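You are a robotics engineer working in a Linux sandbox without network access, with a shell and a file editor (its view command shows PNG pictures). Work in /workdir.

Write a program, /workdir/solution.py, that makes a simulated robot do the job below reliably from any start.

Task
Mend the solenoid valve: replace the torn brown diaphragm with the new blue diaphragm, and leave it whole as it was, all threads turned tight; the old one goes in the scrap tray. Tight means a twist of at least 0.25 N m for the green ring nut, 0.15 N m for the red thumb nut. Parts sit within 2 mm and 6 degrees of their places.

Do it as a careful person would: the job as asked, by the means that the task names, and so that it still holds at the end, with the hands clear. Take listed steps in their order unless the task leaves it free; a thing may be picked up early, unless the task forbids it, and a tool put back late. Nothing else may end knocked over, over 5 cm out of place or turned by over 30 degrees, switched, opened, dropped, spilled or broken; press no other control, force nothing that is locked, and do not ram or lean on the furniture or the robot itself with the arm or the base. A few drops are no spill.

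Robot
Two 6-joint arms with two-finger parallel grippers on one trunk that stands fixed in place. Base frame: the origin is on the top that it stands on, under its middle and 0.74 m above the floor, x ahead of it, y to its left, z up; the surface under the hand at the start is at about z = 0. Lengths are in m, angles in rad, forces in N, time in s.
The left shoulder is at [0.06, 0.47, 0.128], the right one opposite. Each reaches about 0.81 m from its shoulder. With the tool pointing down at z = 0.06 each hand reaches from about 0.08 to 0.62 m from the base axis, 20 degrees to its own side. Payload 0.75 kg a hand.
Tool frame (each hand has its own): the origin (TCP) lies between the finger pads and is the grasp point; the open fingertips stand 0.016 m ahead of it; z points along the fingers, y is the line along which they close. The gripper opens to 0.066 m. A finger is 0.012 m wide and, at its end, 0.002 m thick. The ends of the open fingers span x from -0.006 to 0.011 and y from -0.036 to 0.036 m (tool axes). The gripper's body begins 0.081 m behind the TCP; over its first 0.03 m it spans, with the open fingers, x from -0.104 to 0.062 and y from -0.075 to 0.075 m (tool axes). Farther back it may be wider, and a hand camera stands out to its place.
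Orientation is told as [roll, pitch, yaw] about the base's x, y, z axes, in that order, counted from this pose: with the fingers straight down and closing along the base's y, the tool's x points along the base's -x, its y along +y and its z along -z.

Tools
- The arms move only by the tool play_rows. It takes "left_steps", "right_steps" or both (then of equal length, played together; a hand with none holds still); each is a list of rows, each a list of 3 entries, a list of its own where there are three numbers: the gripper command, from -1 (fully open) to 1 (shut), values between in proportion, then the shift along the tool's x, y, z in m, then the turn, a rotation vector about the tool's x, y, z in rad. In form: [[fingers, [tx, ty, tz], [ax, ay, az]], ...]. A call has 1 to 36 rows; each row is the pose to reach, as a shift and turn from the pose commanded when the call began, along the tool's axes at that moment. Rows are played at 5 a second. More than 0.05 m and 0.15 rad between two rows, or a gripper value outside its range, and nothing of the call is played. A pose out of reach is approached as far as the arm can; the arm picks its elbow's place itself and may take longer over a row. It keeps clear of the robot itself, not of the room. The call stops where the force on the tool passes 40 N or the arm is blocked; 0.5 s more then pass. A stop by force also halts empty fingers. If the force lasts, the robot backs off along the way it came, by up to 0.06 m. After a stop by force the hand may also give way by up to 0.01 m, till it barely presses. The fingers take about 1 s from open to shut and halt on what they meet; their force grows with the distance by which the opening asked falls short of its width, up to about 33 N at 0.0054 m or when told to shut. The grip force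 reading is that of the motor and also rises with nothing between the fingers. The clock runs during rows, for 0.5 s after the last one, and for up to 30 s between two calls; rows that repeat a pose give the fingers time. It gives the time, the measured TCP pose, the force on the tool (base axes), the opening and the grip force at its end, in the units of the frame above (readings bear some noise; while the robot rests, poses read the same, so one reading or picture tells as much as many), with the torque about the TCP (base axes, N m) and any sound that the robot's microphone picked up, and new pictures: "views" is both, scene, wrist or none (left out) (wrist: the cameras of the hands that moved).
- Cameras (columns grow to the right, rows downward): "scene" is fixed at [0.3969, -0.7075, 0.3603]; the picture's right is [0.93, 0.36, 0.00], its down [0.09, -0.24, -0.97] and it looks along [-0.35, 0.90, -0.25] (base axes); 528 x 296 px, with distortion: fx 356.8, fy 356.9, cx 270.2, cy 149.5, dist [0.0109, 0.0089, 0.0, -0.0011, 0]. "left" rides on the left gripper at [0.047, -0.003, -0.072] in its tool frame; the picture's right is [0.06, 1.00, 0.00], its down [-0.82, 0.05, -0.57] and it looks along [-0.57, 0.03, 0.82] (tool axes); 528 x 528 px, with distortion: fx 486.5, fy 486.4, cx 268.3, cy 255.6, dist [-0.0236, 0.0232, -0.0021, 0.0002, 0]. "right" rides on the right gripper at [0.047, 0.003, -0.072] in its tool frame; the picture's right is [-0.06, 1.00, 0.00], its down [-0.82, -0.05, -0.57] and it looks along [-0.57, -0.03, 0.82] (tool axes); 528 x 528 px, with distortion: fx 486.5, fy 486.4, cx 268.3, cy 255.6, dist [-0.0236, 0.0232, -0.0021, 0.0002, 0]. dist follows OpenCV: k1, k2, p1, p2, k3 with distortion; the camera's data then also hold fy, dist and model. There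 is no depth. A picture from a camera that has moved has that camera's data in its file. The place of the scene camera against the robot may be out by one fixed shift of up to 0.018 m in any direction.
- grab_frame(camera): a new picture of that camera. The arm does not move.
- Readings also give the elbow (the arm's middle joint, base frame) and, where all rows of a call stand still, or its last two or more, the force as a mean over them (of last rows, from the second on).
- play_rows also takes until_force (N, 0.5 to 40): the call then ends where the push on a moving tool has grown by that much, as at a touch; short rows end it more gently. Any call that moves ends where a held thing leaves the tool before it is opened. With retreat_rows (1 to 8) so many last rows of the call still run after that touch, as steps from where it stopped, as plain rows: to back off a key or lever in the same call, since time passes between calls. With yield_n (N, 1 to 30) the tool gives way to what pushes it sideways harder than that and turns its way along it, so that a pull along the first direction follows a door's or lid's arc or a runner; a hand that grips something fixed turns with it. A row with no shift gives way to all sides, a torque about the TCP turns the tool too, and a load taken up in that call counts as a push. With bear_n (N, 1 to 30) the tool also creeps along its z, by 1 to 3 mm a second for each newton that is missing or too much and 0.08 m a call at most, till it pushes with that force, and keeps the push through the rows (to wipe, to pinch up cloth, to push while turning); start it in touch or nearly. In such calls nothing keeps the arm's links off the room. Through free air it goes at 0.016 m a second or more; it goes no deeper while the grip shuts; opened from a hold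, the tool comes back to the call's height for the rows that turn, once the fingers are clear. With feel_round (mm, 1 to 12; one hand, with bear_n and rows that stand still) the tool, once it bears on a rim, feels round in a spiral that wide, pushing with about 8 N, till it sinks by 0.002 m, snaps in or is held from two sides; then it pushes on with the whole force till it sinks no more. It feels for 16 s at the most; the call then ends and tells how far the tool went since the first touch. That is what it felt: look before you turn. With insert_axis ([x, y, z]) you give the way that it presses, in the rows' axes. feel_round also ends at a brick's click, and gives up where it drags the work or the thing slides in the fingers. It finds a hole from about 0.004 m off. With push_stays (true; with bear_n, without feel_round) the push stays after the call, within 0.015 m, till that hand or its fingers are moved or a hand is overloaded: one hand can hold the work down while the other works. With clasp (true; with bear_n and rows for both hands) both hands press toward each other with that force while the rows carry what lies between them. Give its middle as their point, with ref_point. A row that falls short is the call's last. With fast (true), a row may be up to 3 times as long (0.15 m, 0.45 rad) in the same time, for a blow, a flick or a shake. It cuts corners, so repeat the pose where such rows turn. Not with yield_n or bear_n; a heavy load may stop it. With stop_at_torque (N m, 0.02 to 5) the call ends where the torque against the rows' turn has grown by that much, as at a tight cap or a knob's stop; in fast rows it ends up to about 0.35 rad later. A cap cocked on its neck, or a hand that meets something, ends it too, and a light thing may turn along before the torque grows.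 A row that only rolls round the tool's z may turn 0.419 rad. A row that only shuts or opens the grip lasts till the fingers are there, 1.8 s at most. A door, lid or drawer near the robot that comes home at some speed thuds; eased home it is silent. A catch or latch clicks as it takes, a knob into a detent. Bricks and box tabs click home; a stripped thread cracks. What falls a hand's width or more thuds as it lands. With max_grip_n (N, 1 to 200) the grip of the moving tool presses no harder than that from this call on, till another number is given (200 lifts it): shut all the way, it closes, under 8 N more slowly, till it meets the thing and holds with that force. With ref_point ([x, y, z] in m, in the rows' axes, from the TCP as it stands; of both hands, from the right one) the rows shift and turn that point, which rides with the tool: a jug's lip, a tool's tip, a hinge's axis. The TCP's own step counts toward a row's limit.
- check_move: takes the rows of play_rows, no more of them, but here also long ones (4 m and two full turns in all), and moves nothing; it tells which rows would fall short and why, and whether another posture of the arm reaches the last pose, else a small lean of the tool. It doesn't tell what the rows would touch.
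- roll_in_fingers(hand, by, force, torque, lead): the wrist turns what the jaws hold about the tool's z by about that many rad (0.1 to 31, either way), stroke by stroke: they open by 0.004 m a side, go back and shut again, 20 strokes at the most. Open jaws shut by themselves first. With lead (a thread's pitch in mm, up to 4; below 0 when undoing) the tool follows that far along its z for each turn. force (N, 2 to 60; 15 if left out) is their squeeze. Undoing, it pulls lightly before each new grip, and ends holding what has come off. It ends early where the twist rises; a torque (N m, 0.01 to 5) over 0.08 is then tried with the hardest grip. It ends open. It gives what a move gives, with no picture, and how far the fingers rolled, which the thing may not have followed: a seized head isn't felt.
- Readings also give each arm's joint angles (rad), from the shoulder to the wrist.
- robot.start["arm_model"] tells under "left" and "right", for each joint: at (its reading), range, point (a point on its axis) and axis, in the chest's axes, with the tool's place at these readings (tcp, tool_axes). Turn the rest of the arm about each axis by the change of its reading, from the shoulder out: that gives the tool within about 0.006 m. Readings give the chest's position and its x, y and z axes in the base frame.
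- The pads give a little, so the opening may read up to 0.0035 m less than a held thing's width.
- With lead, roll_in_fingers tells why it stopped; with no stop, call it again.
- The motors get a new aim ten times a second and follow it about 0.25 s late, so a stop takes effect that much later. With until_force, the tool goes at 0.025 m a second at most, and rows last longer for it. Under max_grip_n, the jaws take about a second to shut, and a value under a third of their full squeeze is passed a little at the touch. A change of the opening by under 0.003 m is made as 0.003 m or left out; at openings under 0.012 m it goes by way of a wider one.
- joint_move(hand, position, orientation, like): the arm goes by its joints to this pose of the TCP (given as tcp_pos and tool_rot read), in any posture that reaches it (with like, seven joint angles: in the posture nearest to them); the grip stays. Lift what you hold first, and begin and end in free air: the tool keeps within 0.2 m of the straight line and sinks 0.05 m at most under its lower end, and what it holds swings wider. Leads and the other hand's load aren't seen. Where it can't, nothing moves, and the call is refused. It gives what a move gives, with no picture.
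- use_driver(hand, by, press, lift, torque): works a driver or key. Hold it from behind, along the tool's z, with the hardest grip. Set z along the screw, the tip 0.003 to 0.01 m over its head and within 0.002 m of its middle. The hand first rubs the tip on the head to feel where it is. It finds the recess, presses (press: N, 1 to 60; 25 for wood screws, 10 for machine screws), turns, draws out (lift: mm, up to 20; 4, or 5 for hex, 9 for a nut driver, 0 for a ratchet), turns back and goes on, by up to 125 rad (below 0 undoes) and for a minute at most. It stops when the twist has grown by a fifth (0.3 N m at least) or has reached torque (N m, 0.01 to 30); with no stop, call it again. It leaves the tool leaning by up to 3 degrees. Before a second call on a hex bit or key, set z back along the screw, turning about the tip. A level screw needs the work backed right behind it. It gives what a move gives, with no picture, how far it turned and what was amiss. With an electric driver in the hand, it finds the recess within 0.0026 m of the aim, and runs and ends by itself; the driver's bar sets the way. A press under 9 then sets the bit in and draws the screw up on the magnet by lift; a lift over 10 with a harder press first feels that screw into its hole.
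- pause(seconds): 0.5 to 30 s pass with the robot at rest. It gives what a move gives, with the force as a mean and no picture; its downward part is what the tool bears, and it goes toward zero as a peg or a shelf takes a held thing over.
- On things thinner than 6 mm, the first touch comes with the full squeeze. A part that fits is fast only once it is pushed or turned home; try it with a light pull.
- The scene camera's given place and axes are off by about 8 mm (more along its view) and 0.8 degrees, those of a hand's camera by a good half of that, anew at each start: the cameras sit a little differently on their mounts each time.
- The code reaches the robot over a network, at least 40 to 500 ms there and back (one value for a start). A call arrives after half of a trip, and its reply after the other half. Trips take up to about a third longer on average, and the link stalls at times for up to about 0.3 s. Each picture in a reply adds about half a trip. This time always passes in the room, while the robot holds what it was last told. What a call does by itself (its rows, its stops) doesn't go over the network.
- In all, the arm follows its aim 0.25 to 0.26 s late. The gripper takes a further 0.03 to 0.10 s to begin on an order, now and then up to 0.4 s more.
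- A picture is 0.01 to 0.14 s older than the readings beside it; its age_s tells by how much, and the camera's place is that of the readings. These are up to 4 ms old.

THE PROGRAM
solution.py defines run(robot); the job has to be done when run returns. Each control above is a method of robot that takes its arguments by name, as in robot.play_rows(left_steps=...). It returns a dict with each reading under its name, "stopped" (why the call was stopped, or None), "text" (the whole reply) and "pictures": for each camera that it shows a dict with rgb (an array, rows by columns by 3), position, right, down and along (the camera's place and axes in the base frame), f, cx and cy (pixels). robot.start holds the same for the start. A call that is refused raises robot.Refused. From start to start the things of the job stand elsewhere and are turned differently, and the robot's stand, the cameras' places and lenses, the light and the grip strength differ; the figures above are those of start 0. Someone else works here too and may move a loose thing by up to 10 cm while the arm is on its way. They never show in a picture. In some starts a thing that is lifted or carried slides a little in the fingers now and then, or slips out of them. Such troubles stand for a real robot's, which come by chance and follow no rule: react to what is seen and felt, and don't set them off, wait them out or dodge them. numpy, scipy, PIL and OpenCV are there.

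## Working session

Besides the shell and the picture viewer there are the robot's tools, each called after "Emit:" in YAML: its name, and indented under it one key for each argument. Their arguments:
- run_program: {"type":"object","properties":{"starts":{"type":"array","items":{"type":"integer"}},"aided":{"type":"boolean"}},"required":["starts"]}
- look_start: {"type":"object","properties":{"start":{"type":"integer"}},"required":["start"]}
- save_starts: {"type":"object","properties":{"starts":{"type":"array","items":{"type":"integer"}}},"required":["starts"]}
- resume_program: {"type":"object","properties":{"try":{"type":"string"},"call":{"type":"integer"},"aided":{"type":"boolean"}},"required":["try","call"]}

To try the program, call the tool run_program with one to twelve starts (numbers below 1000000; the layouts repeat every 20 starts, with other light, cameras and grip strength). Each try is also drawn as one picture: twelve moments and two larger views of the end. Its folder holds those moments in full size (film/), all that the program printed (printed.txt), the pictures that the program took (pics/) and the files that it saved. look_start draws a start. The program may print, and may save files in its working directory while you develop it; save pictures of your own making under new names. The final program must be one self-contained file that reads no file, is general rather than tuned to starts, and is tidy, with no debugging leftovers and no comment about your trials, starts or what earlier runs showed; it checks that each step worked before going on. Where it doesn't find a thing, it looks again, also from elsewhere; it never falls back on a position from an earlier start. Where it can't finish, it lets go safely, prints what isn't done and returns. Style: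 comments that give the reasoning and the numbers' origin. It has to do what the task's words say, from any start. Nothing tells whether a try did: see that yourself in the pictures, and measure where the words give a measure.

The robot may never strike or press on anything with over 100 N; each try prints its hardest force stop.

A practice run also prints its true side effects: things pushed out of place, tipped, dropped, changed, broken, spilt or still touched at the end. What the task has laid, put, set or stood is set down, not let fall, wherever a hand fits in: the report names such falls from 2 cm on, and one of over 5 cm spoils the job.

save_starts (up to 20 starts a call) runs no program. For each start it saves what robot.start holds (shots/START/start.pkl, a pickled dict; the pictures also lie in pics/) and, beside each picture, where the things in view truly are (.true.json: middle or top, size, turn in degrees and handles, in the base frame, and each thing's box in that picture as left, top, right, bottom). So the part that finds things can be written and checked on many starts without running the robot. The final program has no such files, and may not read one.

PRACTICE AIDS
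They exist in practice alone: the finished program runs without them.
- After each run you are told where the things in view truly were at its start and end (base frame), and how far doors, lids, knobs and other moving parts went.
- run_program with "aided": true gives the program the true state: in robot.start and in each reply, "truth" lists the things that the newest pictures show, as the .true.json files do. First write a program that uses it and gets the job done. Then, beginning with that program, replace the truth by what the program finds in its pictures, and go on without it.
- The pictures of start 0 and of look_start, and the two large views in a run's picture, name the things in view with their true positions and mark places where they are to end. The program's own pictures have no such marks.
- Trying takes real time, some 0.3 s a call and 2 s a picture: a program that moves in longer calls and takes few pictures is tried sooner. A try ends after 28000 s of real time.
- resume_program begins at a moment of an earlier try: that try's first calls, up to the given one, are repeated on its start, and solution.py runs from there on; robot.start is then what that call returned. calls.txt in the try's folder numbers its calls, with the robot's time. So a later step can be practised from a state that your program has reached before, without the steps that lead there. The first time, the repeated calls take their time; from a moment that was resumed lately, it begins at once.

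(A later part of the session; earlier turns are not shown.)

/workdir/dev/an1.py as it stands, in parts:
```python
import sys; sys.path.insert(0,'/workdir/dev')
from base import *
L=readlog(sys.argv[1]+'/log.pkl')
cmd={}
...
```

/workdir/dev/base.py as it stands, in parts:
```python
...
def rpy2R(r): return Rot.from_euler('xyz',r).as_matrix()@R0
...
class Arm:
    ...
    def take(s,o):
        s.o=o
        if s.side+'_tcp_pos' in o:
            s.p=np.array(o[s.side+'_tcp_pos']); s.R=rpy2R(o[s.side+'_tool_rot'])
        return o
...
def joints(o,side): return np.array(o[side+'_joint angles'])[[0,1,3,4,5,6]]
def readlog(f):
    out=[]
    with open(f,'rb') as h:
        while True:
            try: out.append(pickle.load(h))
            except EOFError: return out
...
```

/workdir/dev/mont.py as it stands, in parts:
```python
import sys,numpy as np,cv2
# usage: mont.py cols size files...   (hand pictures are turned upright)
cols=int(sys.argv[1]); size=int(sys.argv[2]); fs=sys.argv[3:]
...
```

View /workdir/tmp/a.png

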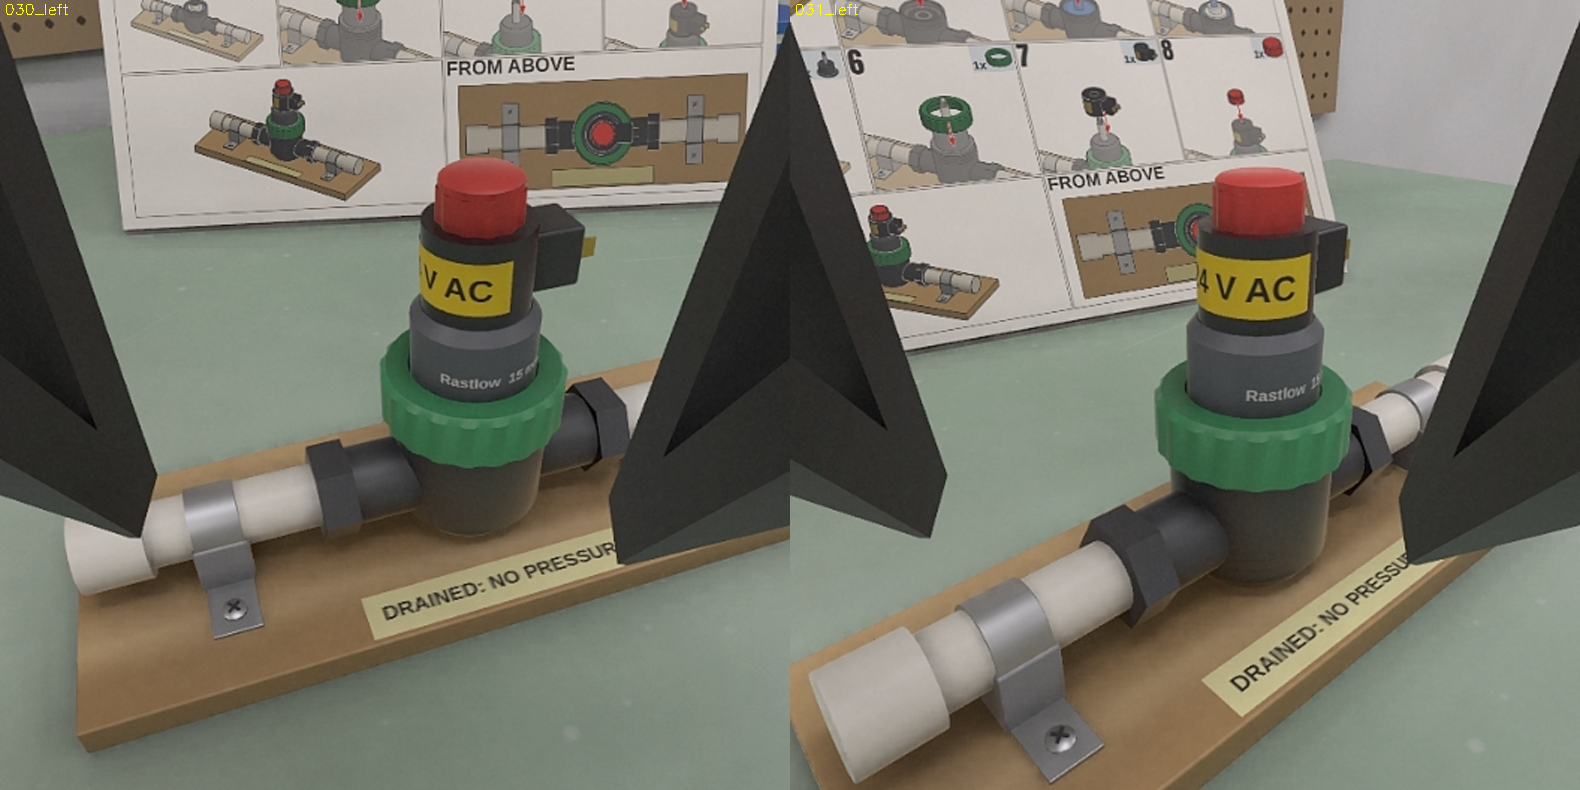

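```bash
mkdir -p /workdir/src; cd /workdir; cat > src/a_geom.py <<'E'
import cv2
import numpy as np
from scipy.ndimage import gaussian_filter1d, maximum_filter1d
from scipy.spatial import ConvexHull
from scipy.spatial.transform import Rotation

# ----------------------------------------------------------------------------
# Poses. All lengths are in mm (metres appear only in calls to the robot), all
# angles in rad; a pose is a 4 x 4 matrix.
# ----------------------------------------------------------------------------

DEG = np.pi / 180
UP = np.array([0.0, 0.0, 1.0])


def pose(at=(0, 0, 0), turn=(0, 0, 0)):
    """A pose from a position and a rotation vector (or matrix)."""
    out = np.eye(4)
    out[:3, :3] = turn if np.ndim(turn) == 2 else cv2.Rodrigues(np.array(turn, float))[0]
    out[:3, 3] = at
    return out


def raised(height):
    return pose((0, 0, height))


def spun(angle):
    return pose(turn=(0, 0, angle))


def inverse(T):
    return pose(-T[:3, :3].T @ T[:3, 3], T[:3, :3].T)


def apply(T, points):
    return np.asarray(points, float) @ T[:3, :3].T + T[:3, 3]


def rotvec(R):
    return Rotation.from_matrix(R[:3, :3]).as_rotvec()


def to_vector(T):
    return np.r_[T[:3, 3], rotvec(T)]


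def from_vector(v):
    return pose(v[:3], v[3:])


def unit(v):
    return v / (np.linalg.norm(v, axis=-1, keepdims=True) + 1e-12)


def wrap(angle):
    return (angle + np.pi) % (2 * np.pi) - np.pi


def heading(T):
    """The direction of a pose's x axis, seen from above."""
    return np.arctan2(T[1, 0], T[0, 0])


def lean(T):
    """The angle between a pose's z axis and straight up."""
    return np.arccos(np.clip(T[2, 2], -1, 1))


E
cat > src/b_shape.py <<'E'
# ----------------------------------------------------------------------------
# Shapes: turned bodies and convex blocks, with a small ray caster. It tells
# which edges a camera can see, and which colours lie on their two sides.
# ----------------------------------------------------------------------------

# Typical RGB values of upward faces in the hand cameras. Only their ratios
# across an edge are used, so a camera's brightness and colour cast drop out.
COLOURS = dict(table=(125, 150, 130), wood=(160, 125, 85), paper=(190, 190, 135), white=(200, 198, 190),
               steel=(145, 145, 148), black=(42, 42, 44), grey=(80, 84, 90), green=(45, 115, 65),
               red=(175, 48, 42), yellow=(210, 175, 25), blue=(35, 68, 140), brown=(100, 62, 42),
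               finger=(36, 37, 35))
STUFF = {name: i for i, name in enumerate(COLOURS)}
PALETTE = np.array(list(COLOURS.values()), float)


class Shape:
    """A rigid thing. Its edges are kept as points with tangents, `gap` mm apart."""

    def __init__(self, gap=1.2):
        self.gap = gap
        self.lathes, self.blocks = [], []
        self.points, self.tangents = np.zeros((0, 3)), np.zeros((0, 3))

    def steps(self, length):
        n = int(length / self.gap + 1.37)
        return (np.arange(n) + 0.5) / n

    def edge(self, points, tangents):
        self.points = np.vstack([self.points, points])
        self.tangents = np.vstack([self.tangents, np.broadcast_to(tangents, points.shape)])

    def line(self, a, b):
        a, b = np.array(a, float), np.array(b, float)
        self.edge(a + self.steps(np.linalg.norm(b - a))[:, None] * (b - a), unit(b - a))
        return self

    def lathe(self, stuff, profile, frame=np.eye(4), arc=np.pi, edges=True):
        """Adds a profile of (radius, height) turned about z, by `arc` to either side of x."""
        profile = np.array(profile, float)
        self.lathes.append((STUFF[stuff], np.c_[profile[:-1], profile[1:]], frame, arc, edges))
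        for r, z in profile[profile[:, 0] > 0] if edges else ():
            a = (2 * self.steps(2 * arc * r) - 1) * arc
            ring = np.c_[r * np.cos(a), r * np.sin(a), np.full(len(a), z)]
            self.edge(apply(frame, ring), np.c_[-np.sin(a), np.cos(a), 0 * a] @ frame[:3, :3].T)
        for a in (-arc, arc) if arc < np.pi else ():
            self.line(*apply(frame, [(r * np.cos(a), r * np.sin(a), z) for r, z in profile[[0, -1]]]))
        return self

    def block(self, stuff, face, other_face, edges=True):
        """Adds the convex body between two polygons whose corners match."""
        planes = np.unique(ConvexHull(np.vstack([face, other_face])).equations.round(6), axis=0)
        self.blocks.append((STUFF[stuff], planes))
        for i in range(len(face)) if edges else ():
            self.line(face[i - 1], face[i]).line(other_face[i - 1], other_face[i]).line(face[i], other_face[i])
        return self

    def box(self, stuff, xs, ys, zs, edges=True):
        corners = [(xs[0], ys[0]), (xs[1], ys[0]), (xs[1], ys[1]), (xs[0], ys[1])]
        return self.block(stuff, *[[(x, y, z) for x, y in corners] for z in zs], edges)

    def outline(self, eye):
        """All edge points, with the lines where the sight from `eye` grazes a turned face."""
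        points, tangents = [self.points], [self.tangents]
        for _, cones, frame, arc, edges in self.lathes:
            x, y, z = apply(inverse(frame), eye)
            for r0, z0, r1, z1 in cones[abs(cones[:, 3] - cones[:, 1]) > 0.9] if edges else ():
                cosine = (r0 + (r1 - r0) * (z - z0) / (z1 - z0)) / (np.hypot(x, y) + 1e-9)
                for sign in (-1, 1) if abs(cosine) < 1 else ():
                    a = wrap(np.arctan2(y, x) + sign * np.arccos(cosine))
                    if abs(a) <= arc:
                        p, q = apply(frame, [(r * np.cos(a), r * np.sin(a), h) for r, h in ((r0, z0), (r1, z1))])
                        points.append(p + self.steps(np.linalg.norm(q - p))[:, None] * (q - p))
                        tangents.append(np.broadcast_to(unit(q - p), points[-1].shape))
        return np.vstack(points), np.vstack(tangents)

    def hits(self, eye, rays):
        """For each piece: its stuff, and for each ray the multiple of it that first meets the piece."""
        for stuff, planes in self.blocks:
            slope = rays @ planes[:, :3].T + 1e-12
            t = -(planes[:, :3] @ eye + planes[:, 3]) / slope
            enter, leave = np.where(slope < 0, t, -np.inf).max(1), np.where(slope > 0, t, np.inf).min(1)
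            yield stuff, np.where((enter < leave) & (enter > 0), enter, np.inf)
        for stuff, cones, frame, arc, _ in self.lathes:
            o, d = apply(inverse(frame), eye), rays @ frame[:3, :3]
            flat, cross = d[:, 0] ** 2 + d[:, 1] ** 2, d[:, :2] @ o[:2]
            near = o[:2] @ o[:2] - cross ** 2 / (flat + 1e-12) < cones[:, [0, 2]].max() ** 2
            d, flat, cross = d[near], flat[near, None], cross[near, None]
            r0, z0, r1, z1 = cones.T
            level = abs(z1 - z0) < 0.05
            taper = (r1 - r0) / np.where(level, 1, z1 - z0)
            radius, growth = r0 + taper * (o[2] - z0), taper * d[:, 2:]
            a, b, c = flat - growth ** 2, cross - radius * growth, o[:2] @ o[:2] - radius ** 2
            with np.errstate(all="ignore"):
                root = np.sqrt(b * b - a * c)
                t = np.where(level, (z0 - o[2]) / d[:, 2:], np.stack([(-b - root) / a, (-b + root) / a]))
                x, y, z = (o[i] + t * d[:, i:i + 1] for i in range(3))
                r = np.hypot(x, y)
                along = np.where(level, (r - r0) / (r1 - r0), (z - z0) / (z1 - z0))
                good = (t > 0) & (along >= 0) & (along <= 1) & (x >= r * np.cos(arc))
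            first = np.full(len(rays), np.inf)
            first[near] = np.where(good, t, np.inf).min((0, 2))
            yield stuff, first


def cast(scene, rays):
    """Depth and stuff along camera rays; `scene` lists (shape, pose in the camera's frame)."""
    depth, seen = np.full(len(rays), np.inf), np.full(len(rays), STUFF["table"])
    for shape, T in scene:
        for stuff, t in shape.hits(inverse(T)[:3, 3], rays @ T[:3, :3]):
            seen[t < depth] = stuff
            depth = np.minimum(depth, t)
    return depth, seen


E
cat > src/c_fit.py <<'E'
# ----------------------------------------------------------------------------
# Fitting shapes to the edges in a picture
# ----------------------------------------------------------------------------

def tone(rgb):
    """Log brightness and two log colour ratios. Colour counts more: shadows don't change it."""
    r, g, b = np.moveaxis(np.log(rgb + 10.0), -1, 0)
    return np.stack([(r + g + b) / 3, 1.6 * (r - g), 1.6 * ((r + g) / 2 - b)], -1)


class Picture:
    """A camera picture with the lens distortion taken out."""

    def __init__(self, data):
        self.focal = np.array([data["f"], data.get("fy", data["f"])])
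        self.centre = np.array([data["cx"], data["cy"]])
        lens = np.array([[self.focal[0], 0, self.centre[0]], [0, self.focal[1], self.centre[1]], [0, 0, 1]])
        rgb = np.ascontiguousarray(data["rgb"], np.float32)
        self.size = np.array(rgb.shape[1::-1])
        maps = cv2.initUndistortRectifyMap(lens, np.array(data.get("dist", np.zeros(5)), float), None, lens,
                                           rgb.shape[1::-1], cv2.CV_32FC1)
        rgb = cv2.remap(rgb, *maps, cv2.INTER_LINEAR, borderMode=cv2.BORDER_REPLICATE)
        self.rgb = cv2.GaussianBlur(rgb, (0, 0), 0.7)
        self.told_pose = pose(1000 * np.array(data["position"]), np.c_[data["right"], data["down"], data["along"]])

    def project(self, points):
        return points[..., :2] / np.maximum(points[..., 2:], 1.0) * self.focal + self.centre

    def rays(self, pixels):
        flat = (np.asarray(pixels) - self.centre) / self.focal
        return np.concatenate([flat, np.ones_like(flat[..., :1])], -1)

    def inside(self, pixels, margin=3):
        return ((pixels > margin) & (pixels < self.size - 1 - margin)).all(-1)

    def sample(self, pixels):
        """The colours at an array (rows, columns, 2) of pixel positions."""
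        return cv2.remap(self.rgb, pixels.astype(np.float32), None, cv2.INTER_LINEAR,
                         borderMode=cv2.BORDER_REPLICATE)


class Edges:
    """A shape's visible edge points, and across each of them the colour steps that may be its image."""

    def __init__(self, picture, shape, T, others, reach):
        points, tangents = shape.outline(inverse(T)[:3, 3])
        seen = apply(T, points)
        pixels = picture.project(seen)
        # One point to a cell of 3 pixels: closer ones would only repeat the same pixels.
        keep = np.flatnonzero(picture.inside(pixels) & (seen[:, 2] > 15))
        scene = [(shape, T)] + others
        keep = keep[cast(scene, picture.rays(pixels[keep]))[0] > seen[keep, 2] - 0.4]
        keep = keep[np.unique((pixels[keep] // 3) @ [1, 1000], return_index=True)[1]]
        along = unit(picture.project(seen[keep] + 0.1 * tangents[keep] @ T[:3, :3].T) - pixels[keep])
        across = along[:, ::-1] * [1, -1]
        # An edge is of use where two stuffs meet, each at least 2.5 pixels wide.
        probes = pixels[keep] + np.array([-2.5, -0.6, 0.6, 2.5])[:, None, None] * across
        stuff = cast(scene, picture.rays(probes.reshape(-1, 2)))[1].reshape(4, -1)
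        step = tone(PALETTE[stuff[2]]) - tone(PALETTE[stuff[1]])
        use = (stuff[0] == stuff[1]) & (stuff[2] == stuff[3]) & (np.linalg.norm(step, axis=1) > 0.25)
        self.index, self.across, self.stuff = keep[use], across[use], stuff[1:3, use]
        self.pixels, self.points, self.count = pixels[self.index], points[self.index], int(use.sum())
        # How far each point's image moves across its edge, for a small motion in the shape's own frame.
        x = seen[self.index]
        pull = self.across * self.focal / x[:, 2:]
        pull = np.c_[pull, -(pull * x[:, :2]).sum(1) / x[:, 2]] @ T[:3, :3]
        self.jacobian = np.c_[pull, np.cross(self.points, pull)]
        self.offset = self.weight = np.zeros((0, 2 * reach + 1))
        if self.count:
            self.scan(picture, along[use], step[use], reach)

    def scan(self, picture, along, step, reach):
        span = np.arange(-reach - 3, reach + 4)
        line = self.pixels[:, None] + span[:, None] * self.across[:, None]
        rgb = sum(picture.sample(line + side * along[:, None]) for side in (-1.2, 0, 1.2)) / 3
        slope = np.linalg.norm(rgb[:, 3:-1] - rgb[:, 1:-3], axis=2)
        before, here, after = slope[:, :-2], slope[:, 1:-1], slope[:, 2:]
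        peak = (here > before) & (here >= after) & picture.inside(line[:, 3:-3])
        self.offset = span[3:-3] + np.where(peak, (after - before) / (2 * (2 * here - before - after) + 1e-6), 0)
        tones = tone(rgb)
        found = (tones[:, 5:-1] + tones[:, 6:] - tones[:, :-6] - tones[:, 1:-5]) / 2
        agree = (found * unit(step)[:, None]).sum(2)
        strength = np.clip(agree / (0.4 * np.linalg.norm(step, axis=1)[:, None]), 0, 1)
        self.weight = peak * strength ** 2 * (agree / (np.linalg.norm(found, axis=2) + 1e-6)) ** 2


class Fit:
    """A fitted pose; `score` is the share of its `count` edge points that lie on a matching step."""

    def __init__(self, T, information, score, count):
        self.pose, self.information, self.score, self.count = T, information, score, count

    def good(self, score=0.5, count=25):
        return self.score >= score and self.count >= count


def fit_shape(shape, guess, spread, views, reaches=(12, 4)):
    """Moves a shape from `guess` until its edges lie on those in the pictures.

    `spread` tells how far off the guess may be, in the shape's own frame: six standard deviations, or a
    covariance. Each view is (picture, camera pose, [(other shape, pose), ...]). There is one round for
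    each of `reaches`, the pixels searched to either side of an edge.
    """
    spread = np.asarray(spread, float)
    root = np.diag(spread + 1e-7) if spread.ndim == 1 else np.linalg.cholesky(spread + 1e-12 * np.eye(6))
    random = np.random.default_rng(0)
    state = np.zeros(6)
    for reach in reaches:
        T = guess @ from_vector(root @ state)
        found = [Edges(picture, shape, inverse(camera) @ T, [(s, inverse(camera) @ P) for s, P in others], reach)
                 for picture, camera, others in views]
        jacobian, offset, weight = (np.vstack([getattr(e, name) for e in found])
                                    for name in ("jacobian", "offset", "weight"))
        if len(weight) < 8:
            return Fit(T, np.zeros((6, 6)), 0.0, len(weight))
        J, move = jacobian @ root, np.zeros(6)
        # A wide search holds many false steps, so the pose that suits the most points is first sought by trial.
        rows = np.arange(len(J))[::len(J) // 200 + 1, None]
        for width, blur in ((1.0, reach / 5), (0.4, reach / 8), (0.15, reach / 12)) if reach > 6 else ():
            merit = gaussian_filter1d(maximum_filter1d(weight, int(blur) * 2 + 1), blur, mode="constant")
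            merit = np.pad(merit, ((0, 0), (1, 1)))
            trials = move[:, None] + width * random.normal(size=(6, 1500)) * (np.arange(1500) > 0)
            places = np.clip(np.rint(J[rows[:, 0]] @ trials).astype(int) + reach + 1, 0, 2 * reach + 2)
            total = merit[rows, places].mean(0) - 0.002 * ((state[:, None] + trials) ** 2).sum(0)
            move = trials[:, total.argmax()]
        for blur in np.geomspace(max(2.0, reach / 6), 0.8, 8):
            miss = offset - (J @ move)[:, None]
            share = weight * np.exp(-0.5 * (miss / blur) ** 2)
            share /= share.sum(1, keepdims=True) + 0.15
            # Neighbouring points err alike (blur, shading), so each counts as if it were good to 1.5 pixels.
            trust = share.sum(1) / 1.5 ** 2
            move = move + np.linalg.solve(J.T @ (J * trust[:, None]) + np.eye(6),
                                          J.T @ (share * miss).sum(1) / 1.5 ** 2 - state - move)
        state = np.linalg.solve(root, to_vector(inverse(guess) @ T @ from_vector(root @ move)))
    matched = ((weight > 0.25) & (abs(offset - (J @ move)[:, None]) < 1.6)).any(1)
    return Fit(guess @ from_vector(root @ state), jacobian.T @ (jacobian * trust[:, None]),
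               float(matched.mean()), len(matched))


E
cat > dev/viz.py <<'E'
import sys,glob,pickle,os
sys.path.insert(0,'/workdir/dev')
import base
from base import readlog
for f in sorted(glob.glob('/workdir/src/*.py')): exec(compile(open(f).read(),f,'exec'))
def draw(pic,scene,which=None,k=1.5,reach=4,crop=None,text=None):
    im=(255*(np.clip(pic.rgb,0,255)/255)**0.75).astype(np.uint8)[:,:,::-1]
    im=cv2.resize(im,None,fx=k,fy=k,interpolation=cv2.INTER_CUBIC)
    for i in (range(len(scene)) if which is None else which):
        e=Edges(pic,*scene[i],scene[:i]+scene[i+1:],reach)
        ok=((e.weight>0.25)&(abs(e.offset)<1.6)).any(1)
        for p,o in zip(e.pixels,ok): cv2.circle(im,tuple(np.rint(((p+0.5)*k-0.5)*16).astype(int)),16,(0,255,0) if o else (255,0,255),-1,cv2.LINE_AA,4)
    if pic.size[0]==pic.size[1]: im=im[::-1,::-1]
    im=np.ascontiguousarray(im)
    if crop: im=np.ascontiguousarray(im[int(crop[1]*k):int(crop[1]*k)+int(crop[3]*k),int(crop[0]*k):int(crop[0]*k)+int(crop[2]*k)])
    if text: cv2.putText(im,text,(4,14),0,0.5,(0,255,255),1)
    return im
def show(ims,cols=3,f='/workdir/tmp/a.png'):
    ims=list(ims)
    while len(ims)%cols: ims.append(np.zeros_like(ims[0]))
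    cv2.imwrite(f,np.vstack([np.hstack(ims[i:i+cols]) for i in range(0,len(ims),cols)]))
def toolpose(o,h): return pose(1000*np.array(o[h+'_tcp_pos']),base.rpy2R(o[h+'_tool_rot']))
def shots(run):
    out=[];last=None
    for n,(name,k,o) in enumerate(readlog(run+'/log.pkl')):
        if 'left_tcp_pos' in o: last=o
        for h,c in o.get('pictures',{}).items():
            if h!='scene': out.append(dict(n=n,h=h,pic=Picture(c),o=last,truth=o.get('truth'),q=base.joints(last,h),tool=toolpose(last,h),w=1000*last[h+'_width']))
    return out
def bundle(make,P,free,items,iters=3,reach=4,prior=3.0,verbose=True):
    "items: dicts with pic,T (shape in camera), others(fn), spread; refines the sizes P and each pose"
    for it in range(iters):
        S=make(P); Sd=[make({**P,k:P[k]+1e-3}) for k in free]
        H=np.eye(len(free))/prior**2; g=np.zeros(len(free)); sc=[]
        for I in items:
            f=fit_shape(S,I['T'],I['spread'],[(I['pic'],np.eye(4),I['others'](I))],(reach,)); I['T']=f.pose; I['fit']=f; sc.append(f.score)
            e=Edges(I['pic'],S,I['T'],I['others'](I),reach)
            if e.count<20: continue
            eye=inverse(I['T'])[:3,3]; p0=S.outline(eye)[0]
            A=[]
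            for s in Sd:
                p1=s.outline(eye)[0]
                A.append((((p1-p0)[e.index]/1e-3)*e.jacobian[:,:3]).sum(1) if len(p1)==len(p0) else np.zeros(e.count))
            A=np.array(A).T
            sh=e.weight*np.exp(-0.5*(e.offset/(reach/2.5))**2); sh/=sh.sum(1,keepdims=True)+0.1
            w=sh.sum(1); r=(sh*e.offset).sum(1); J=e.jacobian
            Hp=J.T@(J*w[:,None])+np.diag(1/(np.array(I['spread'])+1e-6)**2); B=A.T@(J*w[:,None])
            H+=A.T@(A*w[:,None])-B@np.linalg.solve(Hp,B.T); g+=A.T@r-B@np.linalg.solve(Hp,J.T@r)
        d=np.linalg.solve(H,g)
        for k,x in zip(free,d): P[k]+=x
        if verbose: print('iter',it,'score %.3f min %.2f'%(np.mean(sc),min(sc)),'max step %.2f'%abs(d).max())
    return P
def fmt(P): return ', '.join('%s=%.2f'%kv for kv in P.items())
E
cat > dev/cal1.py <<'E'
from viz import *
def make(P):
    class p: pass
    p.__dict__ if 0 else [setattr(p,k,v) for k,v in P.items()]
    S=Shape(2.0)
    S.box('wood',(-p.bl,p.bl),(-p.bw,p.bw),(p.b0,p.bh))
    S.box('paper',(p.lx0,p.lx1),(p.ly0,p.ly1),(p.bh-1,p.bh+0.2))
    for s in (-1,1):
        F=pose((0,0,p.pz),(0,s*np.pi/2,0))
        S.lathe('black',[(p.nr,20),(p.nr,p.h0)],F)
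        hexa=lambda x:[(s*x,p.hr*np.cos(a),p.pz+p.hr*np.sin(a)) for a in np.arange(6)*np.pi/3+np.pi/6]
        S.block('black',hexa(p.h0),hexa(p.h1))
        S.lathe('white',[(p.pr,p.h1),(p.pr,p.c0),(p.cr,p.c0),(p.cr,p.c1),(0,p.c1)],F)
        S.box('steel',(s*p.k0,s*p.k1),(-p.ky,p.ky),(p.bh-1,p.kz))
        S.box('steel',(s*p.k0,s*p.k1),(-p.kr,p.kr),(p.bh,p.pz),edges=False)
        S.lathe('steel',[(0,p.k0),(p.kr,p.k0),(p.kr,p.k1),(0,p.k1)],F,edges=False)
    S.lathe('black',[(p.vr-4,p.bh),(p.vr,p.bh+5)],edges=False)
    S.lathe('black',[(p.vr,p.bh+5),(p.vr,57)])
    S.lathe('green',[(25,p.g0),(p.gr,p.g0),(p.gr,p.g1-1.5),(p.gr-1.5,p.g1),(p.gi,p.g1),(p.gi,70)])
    S.lathe('grey',[(p.or_,66),(p.or_,p.oz),(p.or2,p.c_0)])
    S.lathe('black',[(p.c_r,p.c_0),(p.c_r,p.c_1),(0,p.c_1)])
    S.box('black',(12,p.px),(-p.py,p.py),(p.pz0,p.pz1))
    S.lathe('yellow',[(p.c_r+0.15,p.y0),(p.c_r+0.15,p.y1)],spun(np.pi),p.ya/15.5)
    S.lathe('red',[(p.tr,p.c_1),(p.tr,p.t1),(p.tr2,p.t2),(0,136)])
    return S
P=dict(bl=140,bw=45,b0=0,bh=12,lx0=-50,lx1=50,ly0=-42,ly1=-28,pz=34,nr=13,h0=42,h1=54,hr=18,pr=10.5,c0=110,c1=132,cr=13,k0=82,k1=98,ky=32,kz=13.5,kr=11.5,vr=24,
 g0=56,g1=74,gr=30,gi=19.5,or_=18.5,oz=93,or2=16,c_0=97,c_1=123,c_r=15.5,px=30,py=9,pz0=101,pz1=119,y0=103,y1=117,ya=19,tr=12,t1=133,tr2=11.3,t2=135)
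def fingermask(pic):
    pass
if __name__=='__main__':
    import time
    items=[]
    S=make(P)
    V=pose((250,0,0),(0,0,-np.pi/2))
    def finger(s,w):
        return Shape().block('finger',[(-7,s*(w/2-2),19),(9,s*(w/2-2),19),(9,s*(w/2+5),19),(-7,s*(w/2+5),19)],[(-38,s*(w/2+5),-60),(25,s*(w/2+5),-60),(28,s*(w/2+35),-60),(-38,s*(w/2+35),-60)])
    for run in ('runs/006_start1','runs/006_start12'):
        for s in shots(run):
            if s['n']==0 or s['w']<60 or s['n']>52: continue
            C=s['pic'].told_pose
            s['fing']=[(finger(k,s['w']),inverse(C)@s['tool']) for k in (-1,1)]
            # uncertainty: turn about wrist
            Wr=inverse(V)@s['tool']@raised(-130); c=Wr[:3,3]
            A=np.eye(6); A[:3,3:]=np.cross(c,np.eye(3)).T
            cov=A@np.diag([6,6,6,.04,.04,.04])**2@A.T
            t=time.time()
            f=fit_shape(S,inverse(C)@V,cov,[(s['pic'],np.eye(4),s['fing'])],(70,25,8))
            print(s['n'],s['h'],'%.2f'%f.score,f.count,'%.2f'%(time.time()-t),end=' | ')
            s['T']=f.pose; s['spread']=[20,20,20,.1,.1,.1]; s['run']=run; s['fit']=f; items.append(s)
    pickle.dump(items,open('tmp/items1.pkl','wb'))
    show([draw(s['pic'],[(S,s['T'])]+s['fing'],[0],1) for s in items[1:19:3]])
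E
python dev/cal1.py
```

```text
Traceback (most recent call last):
  File "/workdir/dev/cal1.py", line 47, in <module>
    f=fit_shape(S,inverse(C)@V,cov,[(s['pic'],np.eye(4),s['fing'])],(70,25,8))
  File "/workdir/src/c_fit.py", line 110, in fit_shape
    found = [Edges(picture, shape, inverse(camera) @ T, [(s, inverse(camera) @ P) for s, P in others], reach)
             ~~~~~^^^^^^^^^^^^^^^^^^^^^^^^^^^^^^^^^^^^^^^^^^^^^^^^^^^^^^^^^^^^^^^^^^^^^^^^^^^^^^^^^^^^^^^^^^^
  File "/workdir/src/c_fit.py", line 65, in __init__
    pull = self.across * self.focal / x[:, 2:]
                         ^^^^^^^^^^
AttributeError: 'Edges' object has no attribute 'focal'
```

View /workdir/tmp/a.png

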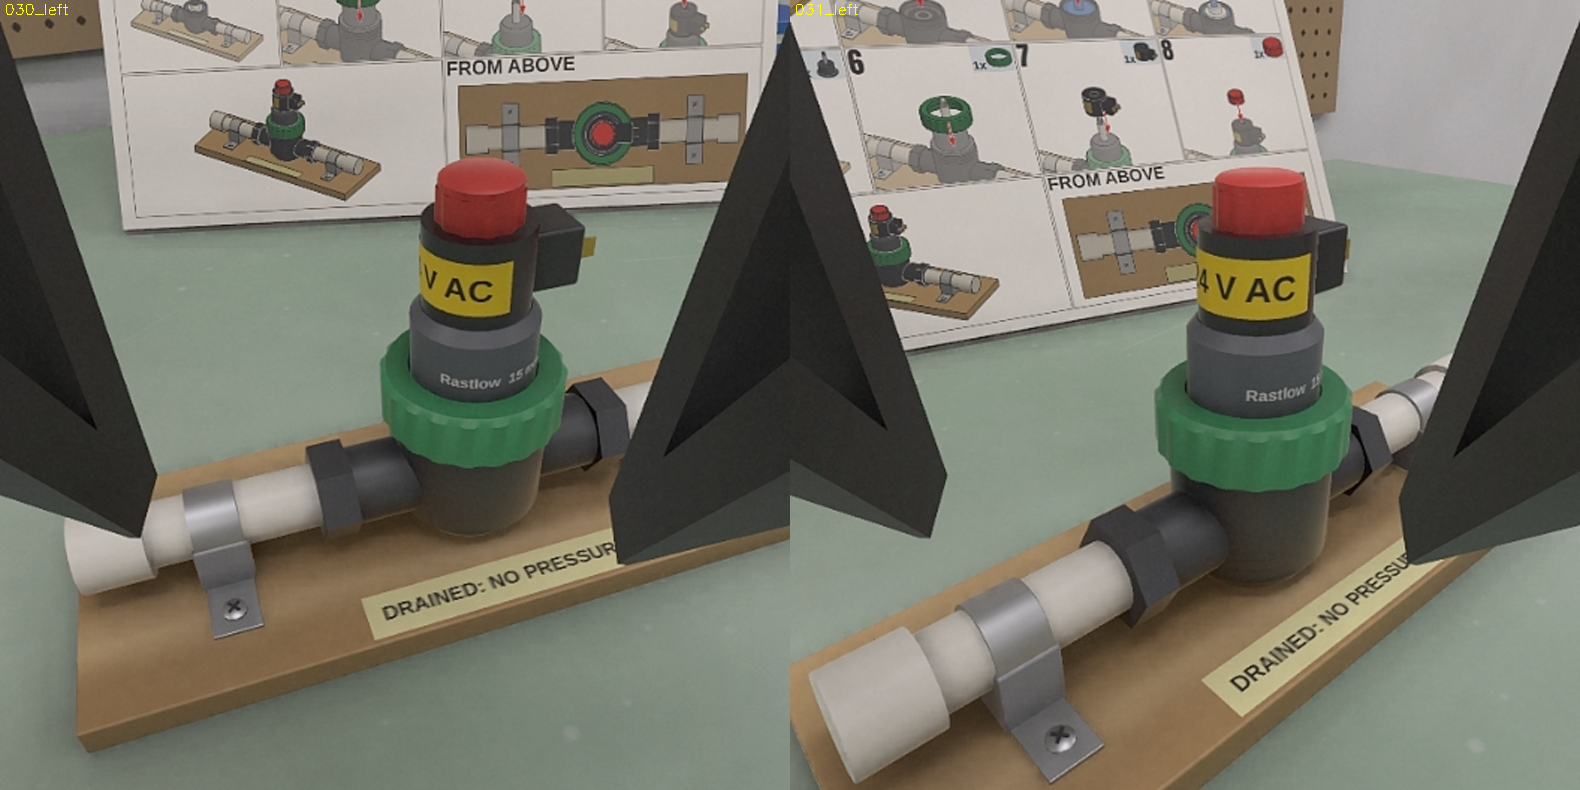

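```bash
cd /workdir; sed -i 's/self.across \* self.focal/self.across * picture.focal/' src/c_fit.py; rm tmp/a.png; export OMP_NUM_THREADS=1; python dev/cal1.py
```

```text
3 left 0.45 668 0.19 | 9 left 0.41 426 0.14 | 10 left 0.42 459 0.14 | 11 left 0.45 530 0.16 | 12 left 0.34 493 0.17 | 13 left 0.51 446 0.15 | 14 left 0.50 407 0.15 | 15 left 0.43 395 0.17 | 17 left 0.47 573 0.21 | 18 left 0.42 869 0.25 | 19 left 0.39 836 0.24 | 20 left 0.41 773 0.22 | 21 left 0.40 746 0.19 | 22 left 0.45 810 0.20 | 23 left 0.47 683 0.22 | 24 left 0.46 619 0.19 | 25 left 0.33 567 0.17 | 29 right 0.45 593 0.19 | 35 right 0.39 496 0.17 | 36 right 0.41 583 0.20 | 37 right 0.39 574 0.20 | 38 right 0.43 382 0.16 | 39 right 0.46 440 0.14 | 40 right 0.46 404 0.17 | 41 right 0.48 458 0.15 | 43 right 0.48 512 0.16 | 44 right 0.41 867 0.20 | 45 right 0.36 714 0.18 | 46 right 0.45 818 0.19 | 47 right 0.39 754 0.21 | 48 right 0.43 789 0.19 | 49 right 0.51 734 0.19 | 50 right 0.48 578 0.16 | 51 right 0.38 633 0.15 | 3 left 0.49 572 0.23 | 9 left 0.40 530 0.19 | 10 left 0.34 590 0.21 | 11 left 0.38 536 0.21 | 12 left 0.35 445 0.18 | 13 left 0.50 395 0.18 | 14 left 0.50 329 0.16 | 15 left 0.47 379 0.17 | 17 left 0.51 514 0.19 | 18 left 0.44 792 0.26 | 19 left 0.38 760 0.25 | 20 left 0.50 801 0.25 | 21 left 0.39 747 0.25 | 22 left 0.44 797 0.26 | 23 left 0.52 702 0.25 | 24 left 0.47 635 0.23 | 25 left 0.35 687 0.25 | 29 right 0.50 616 0.25 | 35 right 0.40 534 0.21 | 36 right 0.41 545 0.21 | 37 right 0.39 569 0.16 | 38 right 0.49 364 0.14 | 39 right 0.42 442 0.15 | 40 right 0.52 373 0.14 | 41 right 0.48 473 0.15 | 43 right 0.48 523 0.17 | 44 right 0.45 823 0.20 | 45 right 0.37 798 0.24 | 46 right 0.47 791 0.24 | 47 right 0.37 738 0.24 | 48 right 0.51 767 0.25 | 49 right 0.53 716 0.22 | 50 right 0.49 561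 0.19 | 51 right 0.37 662 0.19 | 
```

View /workdir/tmp/a.png

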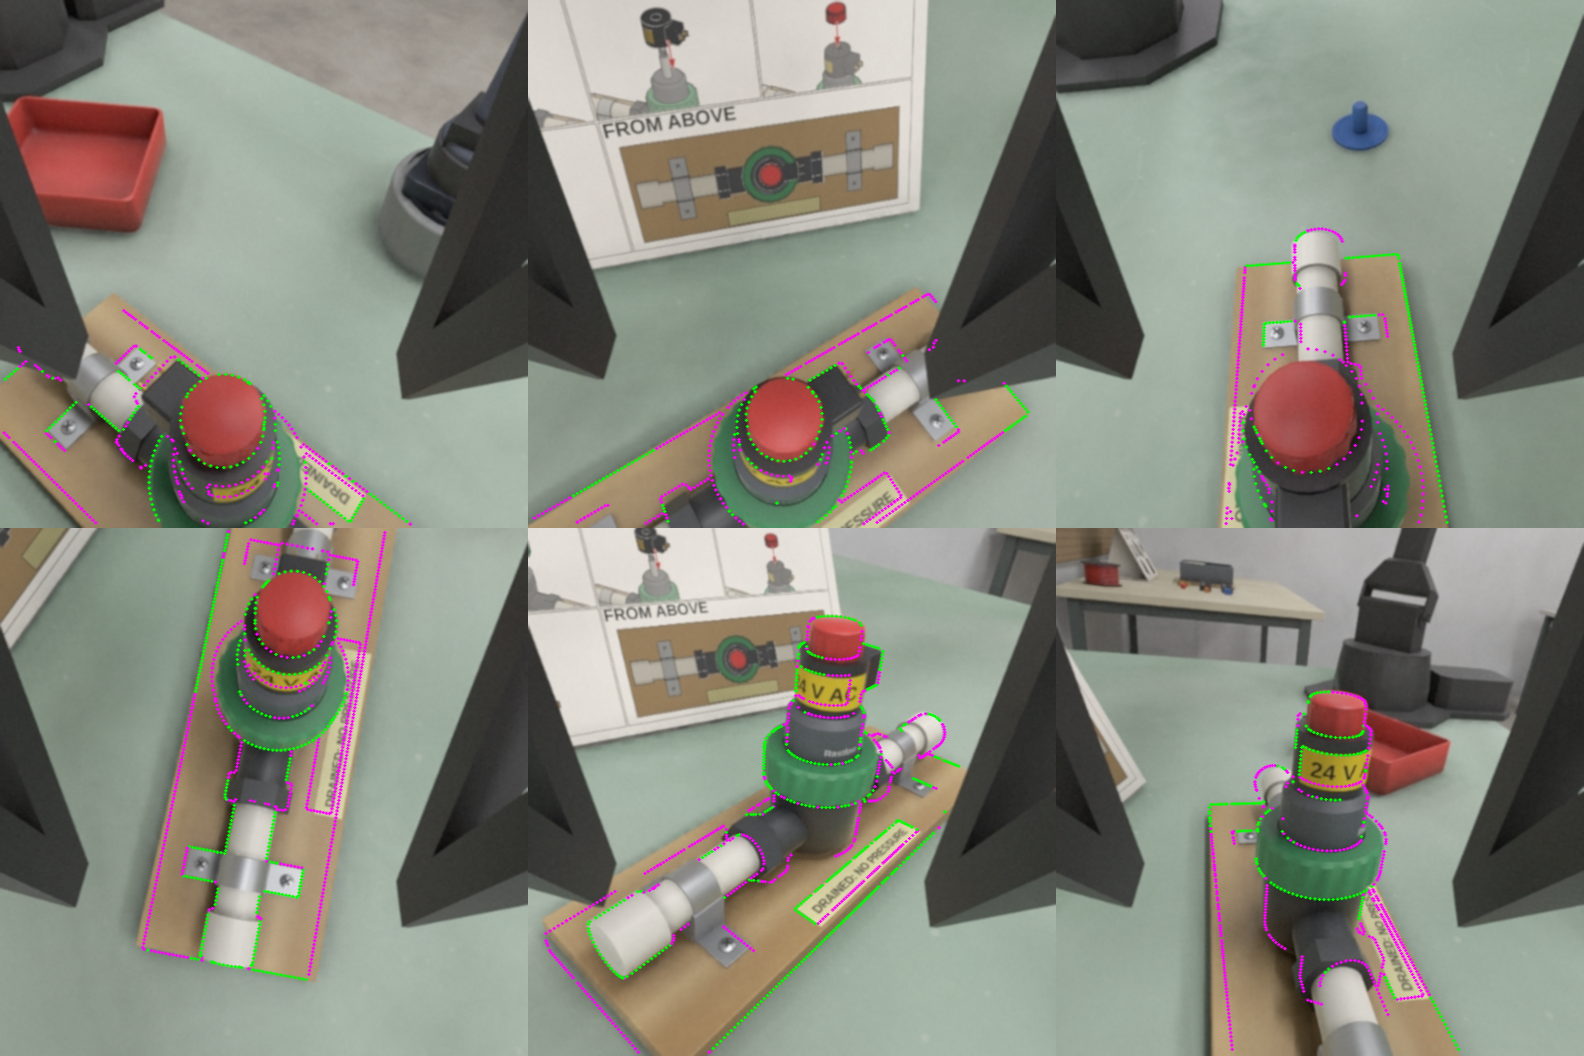

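```bash
cd /workdir; cat > dev/cal2.py <<'E'
from cal1 import *
items=pickle.load(open('tmp/items1.pkl','rb'))
P.update(bw=47.5,ly0=-45,ly1=-31,ya=22)
free=[k for k in P if k not in('b0','c_1','kr')]
oth=lambda I:I['fing']
bundle(make,P,free,items,3,12)
S=make(P)
for I in items:
    if I['fit'].score<0.7:
        f=fit_shape(S,I['T'],[4,4,4,.04,.04,.04],[(I['pic'],np.eye(4),I['fing'])],(25,12,4)); I['T']=f.pose
bundle(make,P,free,items,4,6)
bundle(make,P,free,items,4,3)
print(fmt(P)); print(np.round([I['fit'].score for I in items],2))
pickle.dump((P,items),open('tmp/items2.pkl','wb'))
E
export OMP_NUM_THREADS=1; time python dev/cal2.py
```

```text
Traceback (most recent call last):
  File "/workdir/dev/cal2.py", line 6, in <module>
    bundle(make,P,free,items,3,12)
    ~~~~~~^^^^^^^^^^^^^^^^^^^^^^^^
  File "/workdir/dev/viz.py", line 36, in bundle
    f=fit_shape(S,I['T'],I['spread'],[(I['pic'],np.eye(4),I['others'](I))],(reach,)); I['T']=f.pose; I['fit']=f; sc.append(f.score)
                                                          ~^^^^^^^^^^
KeyError: 'others'

real	0m1.282s
user	0m0.825s
sys	0m0.432s
```

```bash
cd /workdir; sed -i "s/I\['others'\](I)/I['fing']/g" dev/viz.py; sed -i '1a os.environ["OMP_NUM_THREADS"]=os.environ["OPENBLAS_NUM_THREADS"]="1"' dev/viz.py; time python dev/cal2.py
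```

```text
iter 0 score 0.524 min 0.33 max step 2.55
iter 1 score 0.805 min 0.50 max step 2.43
iter 2 score 0.838 min 0.57 max step 0.28
iter 0 score 0.841 min 0.58 max step 0.31
iter 1 score 0.849 min 0.59 max step 1.10
iter 2 score 0.852 min 0.58 max step 0.27
iter 3 score 0.846 min 0.59 max step 0.03
iter 0 score 0.846 min 0.59 max step 0.27
iter 1 score 0.848 min 0.58 max step 0.19
iter 2 score 0.848 min 0.59 max step 0.11
iter 3 score 0.848 min 0.59 max step 0.06
bl=138.81, bw=49.38, b0=0.00, bh=11.91, lx0=-49.72, lx1=49.74, ly0=-47.69, ly1=-31.71, pz=31.88, nr=12.77, h0=43.83, h1=55.40, hr=17.53, pr=10.65, c0=111.47, c1=133.00, cr=13.38, k0=81.61, k1=97.23, ky=31.53, kz=13.50, kr=11.50, vr=24.13, g0=55.62, g1=73.13, gr=29.44, gi=20.01, or_=19.89, oz=92.13, or2=16.56, c_0=96.41, c_1=123.00, c_r=16.34, px=28.46, py=8.62, pz0=101.19, pz1=118.91, y0=101.19, y1=117.34, ya=27.14, tr=12.20, t1=132.06, tr2=11.62, t2=135.10
[0.93 0.75 0.82 0.92 0.93 0.84 0.89 0.86 0.9  0.88 0.88 0.75 0.89 0.9  0.82 0.85 0.59 0.9  0.71 0.8  0.89 0.92 0.85 0.92 0.93 0.91 0.91 0.84 0.66 0.87 0.88 0.89 0.85 0.65 0.93 0.72 0.83 0.94 0.96
 0.9  0.93 0.89 0.91 0.93 0.87 0.72 0.87 0.91 0.9  0.87 0.61 0.89 0.73 0.74 0.85 0.91 0.86 0.94 0.88 0.91 0.89 0.84 0.68 0.87 0.9  0.88 0.84 0.6 ]
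real	2m3.557s
user	2m2.245s
sys	0m1.292s
```

```bash
cd /workdir; cat > dev/t.py <<'E'
from cal1 import *
P,items=pickle.load(open('tmp/items2.pkl','rb'))
S=make(P)
show([draw(s['pic'],[(S,s['T'])]+s['fing'],[0],2,crop=(134,60,260,400)) for s in (items[16],items[32],items[49])])
E
python dev/t.py
```

```text
(no output)
```

View /workdir/tmp/a.png

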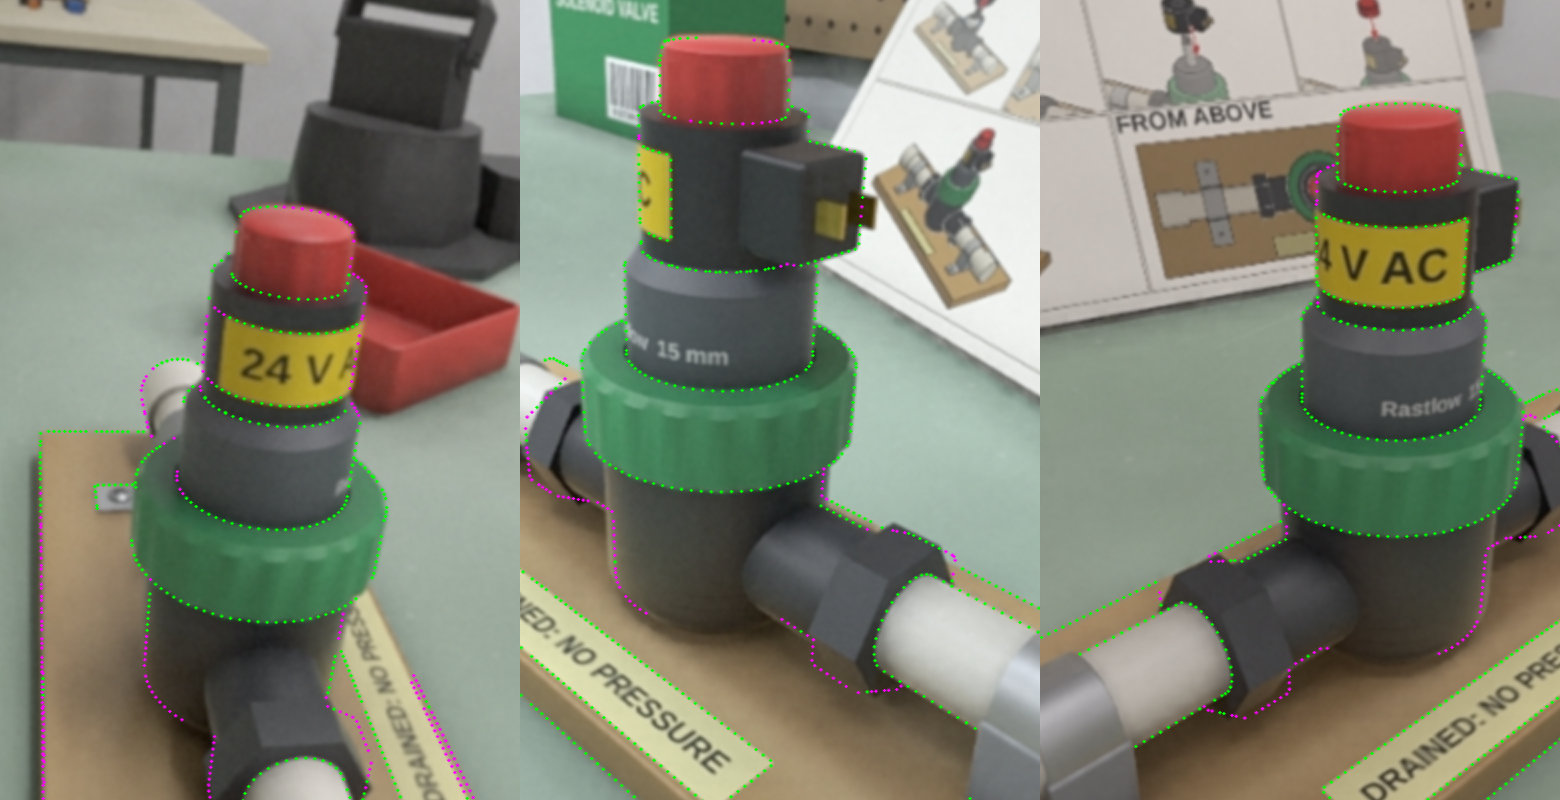

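```bash
cd /workdir; sed -i 's/np.arange(6)\*np.pi\/3+np.pi\/6/np.arange(6)*np.pi\/3/' dev/cal1.py; cat > dev/cal2.py <<'E'
from cal1 import *
P,items=pickle.load(open('tmp/items2.pkl','rb'))
for k in P: P[k]*=1.006
for I in items: I['T'][:3,3]*=1.006
P.update(vr=25,lx0=-50,lx1=50,bh=12,hr=18)
free=[k for k in P if k not in('bh','lx0','lx1','kr')]
S=make(P)
for I in items:
    f=fit_shape(S,I['T'],[4,4,4,.04,.04,.04],[(I['pic'],np.eye(4),I['fing'])],(25,12,4)); I['T']=f.pose
bundle(make,P,free,items,3,7)
bundle(make,P,free,items,3,3)
print(fmt(P)); print(np.round([I['fit'].score for I in items],2))
pickle.dump((P,items),open('tmp/items3.pkl','wb'))
E
time python dev/cal2.py
```

```text
iter 0 score 0.851 min 0.59 max step 1.07
iter 1 score 0.867 min 0.62 max step 0.19
iter 2 score 0.866 min 0.61 max step 0.09
iter 0 score 0.866 min 0.61 max step 0.49
iter 1 score 0.872 min 0.62 max step 0.23
iter 2 score 0.872 min 0.62 max step 0.15
bl=139.54, bw=49.63, b0=0.09, bh=12.00, lx0=-50.00, lx1=50.00, ly0=-47.93, ly1=-31.87, pz=32.13, nr=12.83, h0=43.93, h1=55.83, hr=16.85, pr=10.70, c0=112.07, c1=133.70, cr=13.44, k0=82.07, k1=97.75, ky=31.69, kz=13.59, kr=11.57, vr=24.26, g0=55.90, g1=73.49, gr=29.60, gi=20.12, or_=20.01, oz=92.49, or2=16.68, c_0=96.92, c_1=123.60, c_r=16.43, px=28.62, py=8.66, pz0=101.70, pz1=119.50, y0=101.69, y1=117.91, ya=27.15, tr=12.27, t1=132.46, tr2=11.72, t2=135.71
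[0.94 0.77 0.85 0.93 0.96 0.9  0.92 0.87 0.91 0.91 0.9  0.75 0.92 0.94 0.85 0.88 0.62 0.89 0.76 0.83 0.89 0.95 0.92 0.96 0.93 0.94 0.93 0.87 0.67 0.9  0.92 0.89 0.87 0.68 0.94 0.75 0.86 0.95 0.97
 0.94 0.97 0.9  0.93 0.95 0.9  0.74 0.89 0.94 0.91 0.9  0.64 0.91 0.74 0.78 0.85 0.94 0.91 0.96 0.89 0.95 0.9  0.86 0.69 0.9  0.93 0.9  0.87 0.63]
real	1m13.006s
user	1m11.728s
sys	0m1.232s
```

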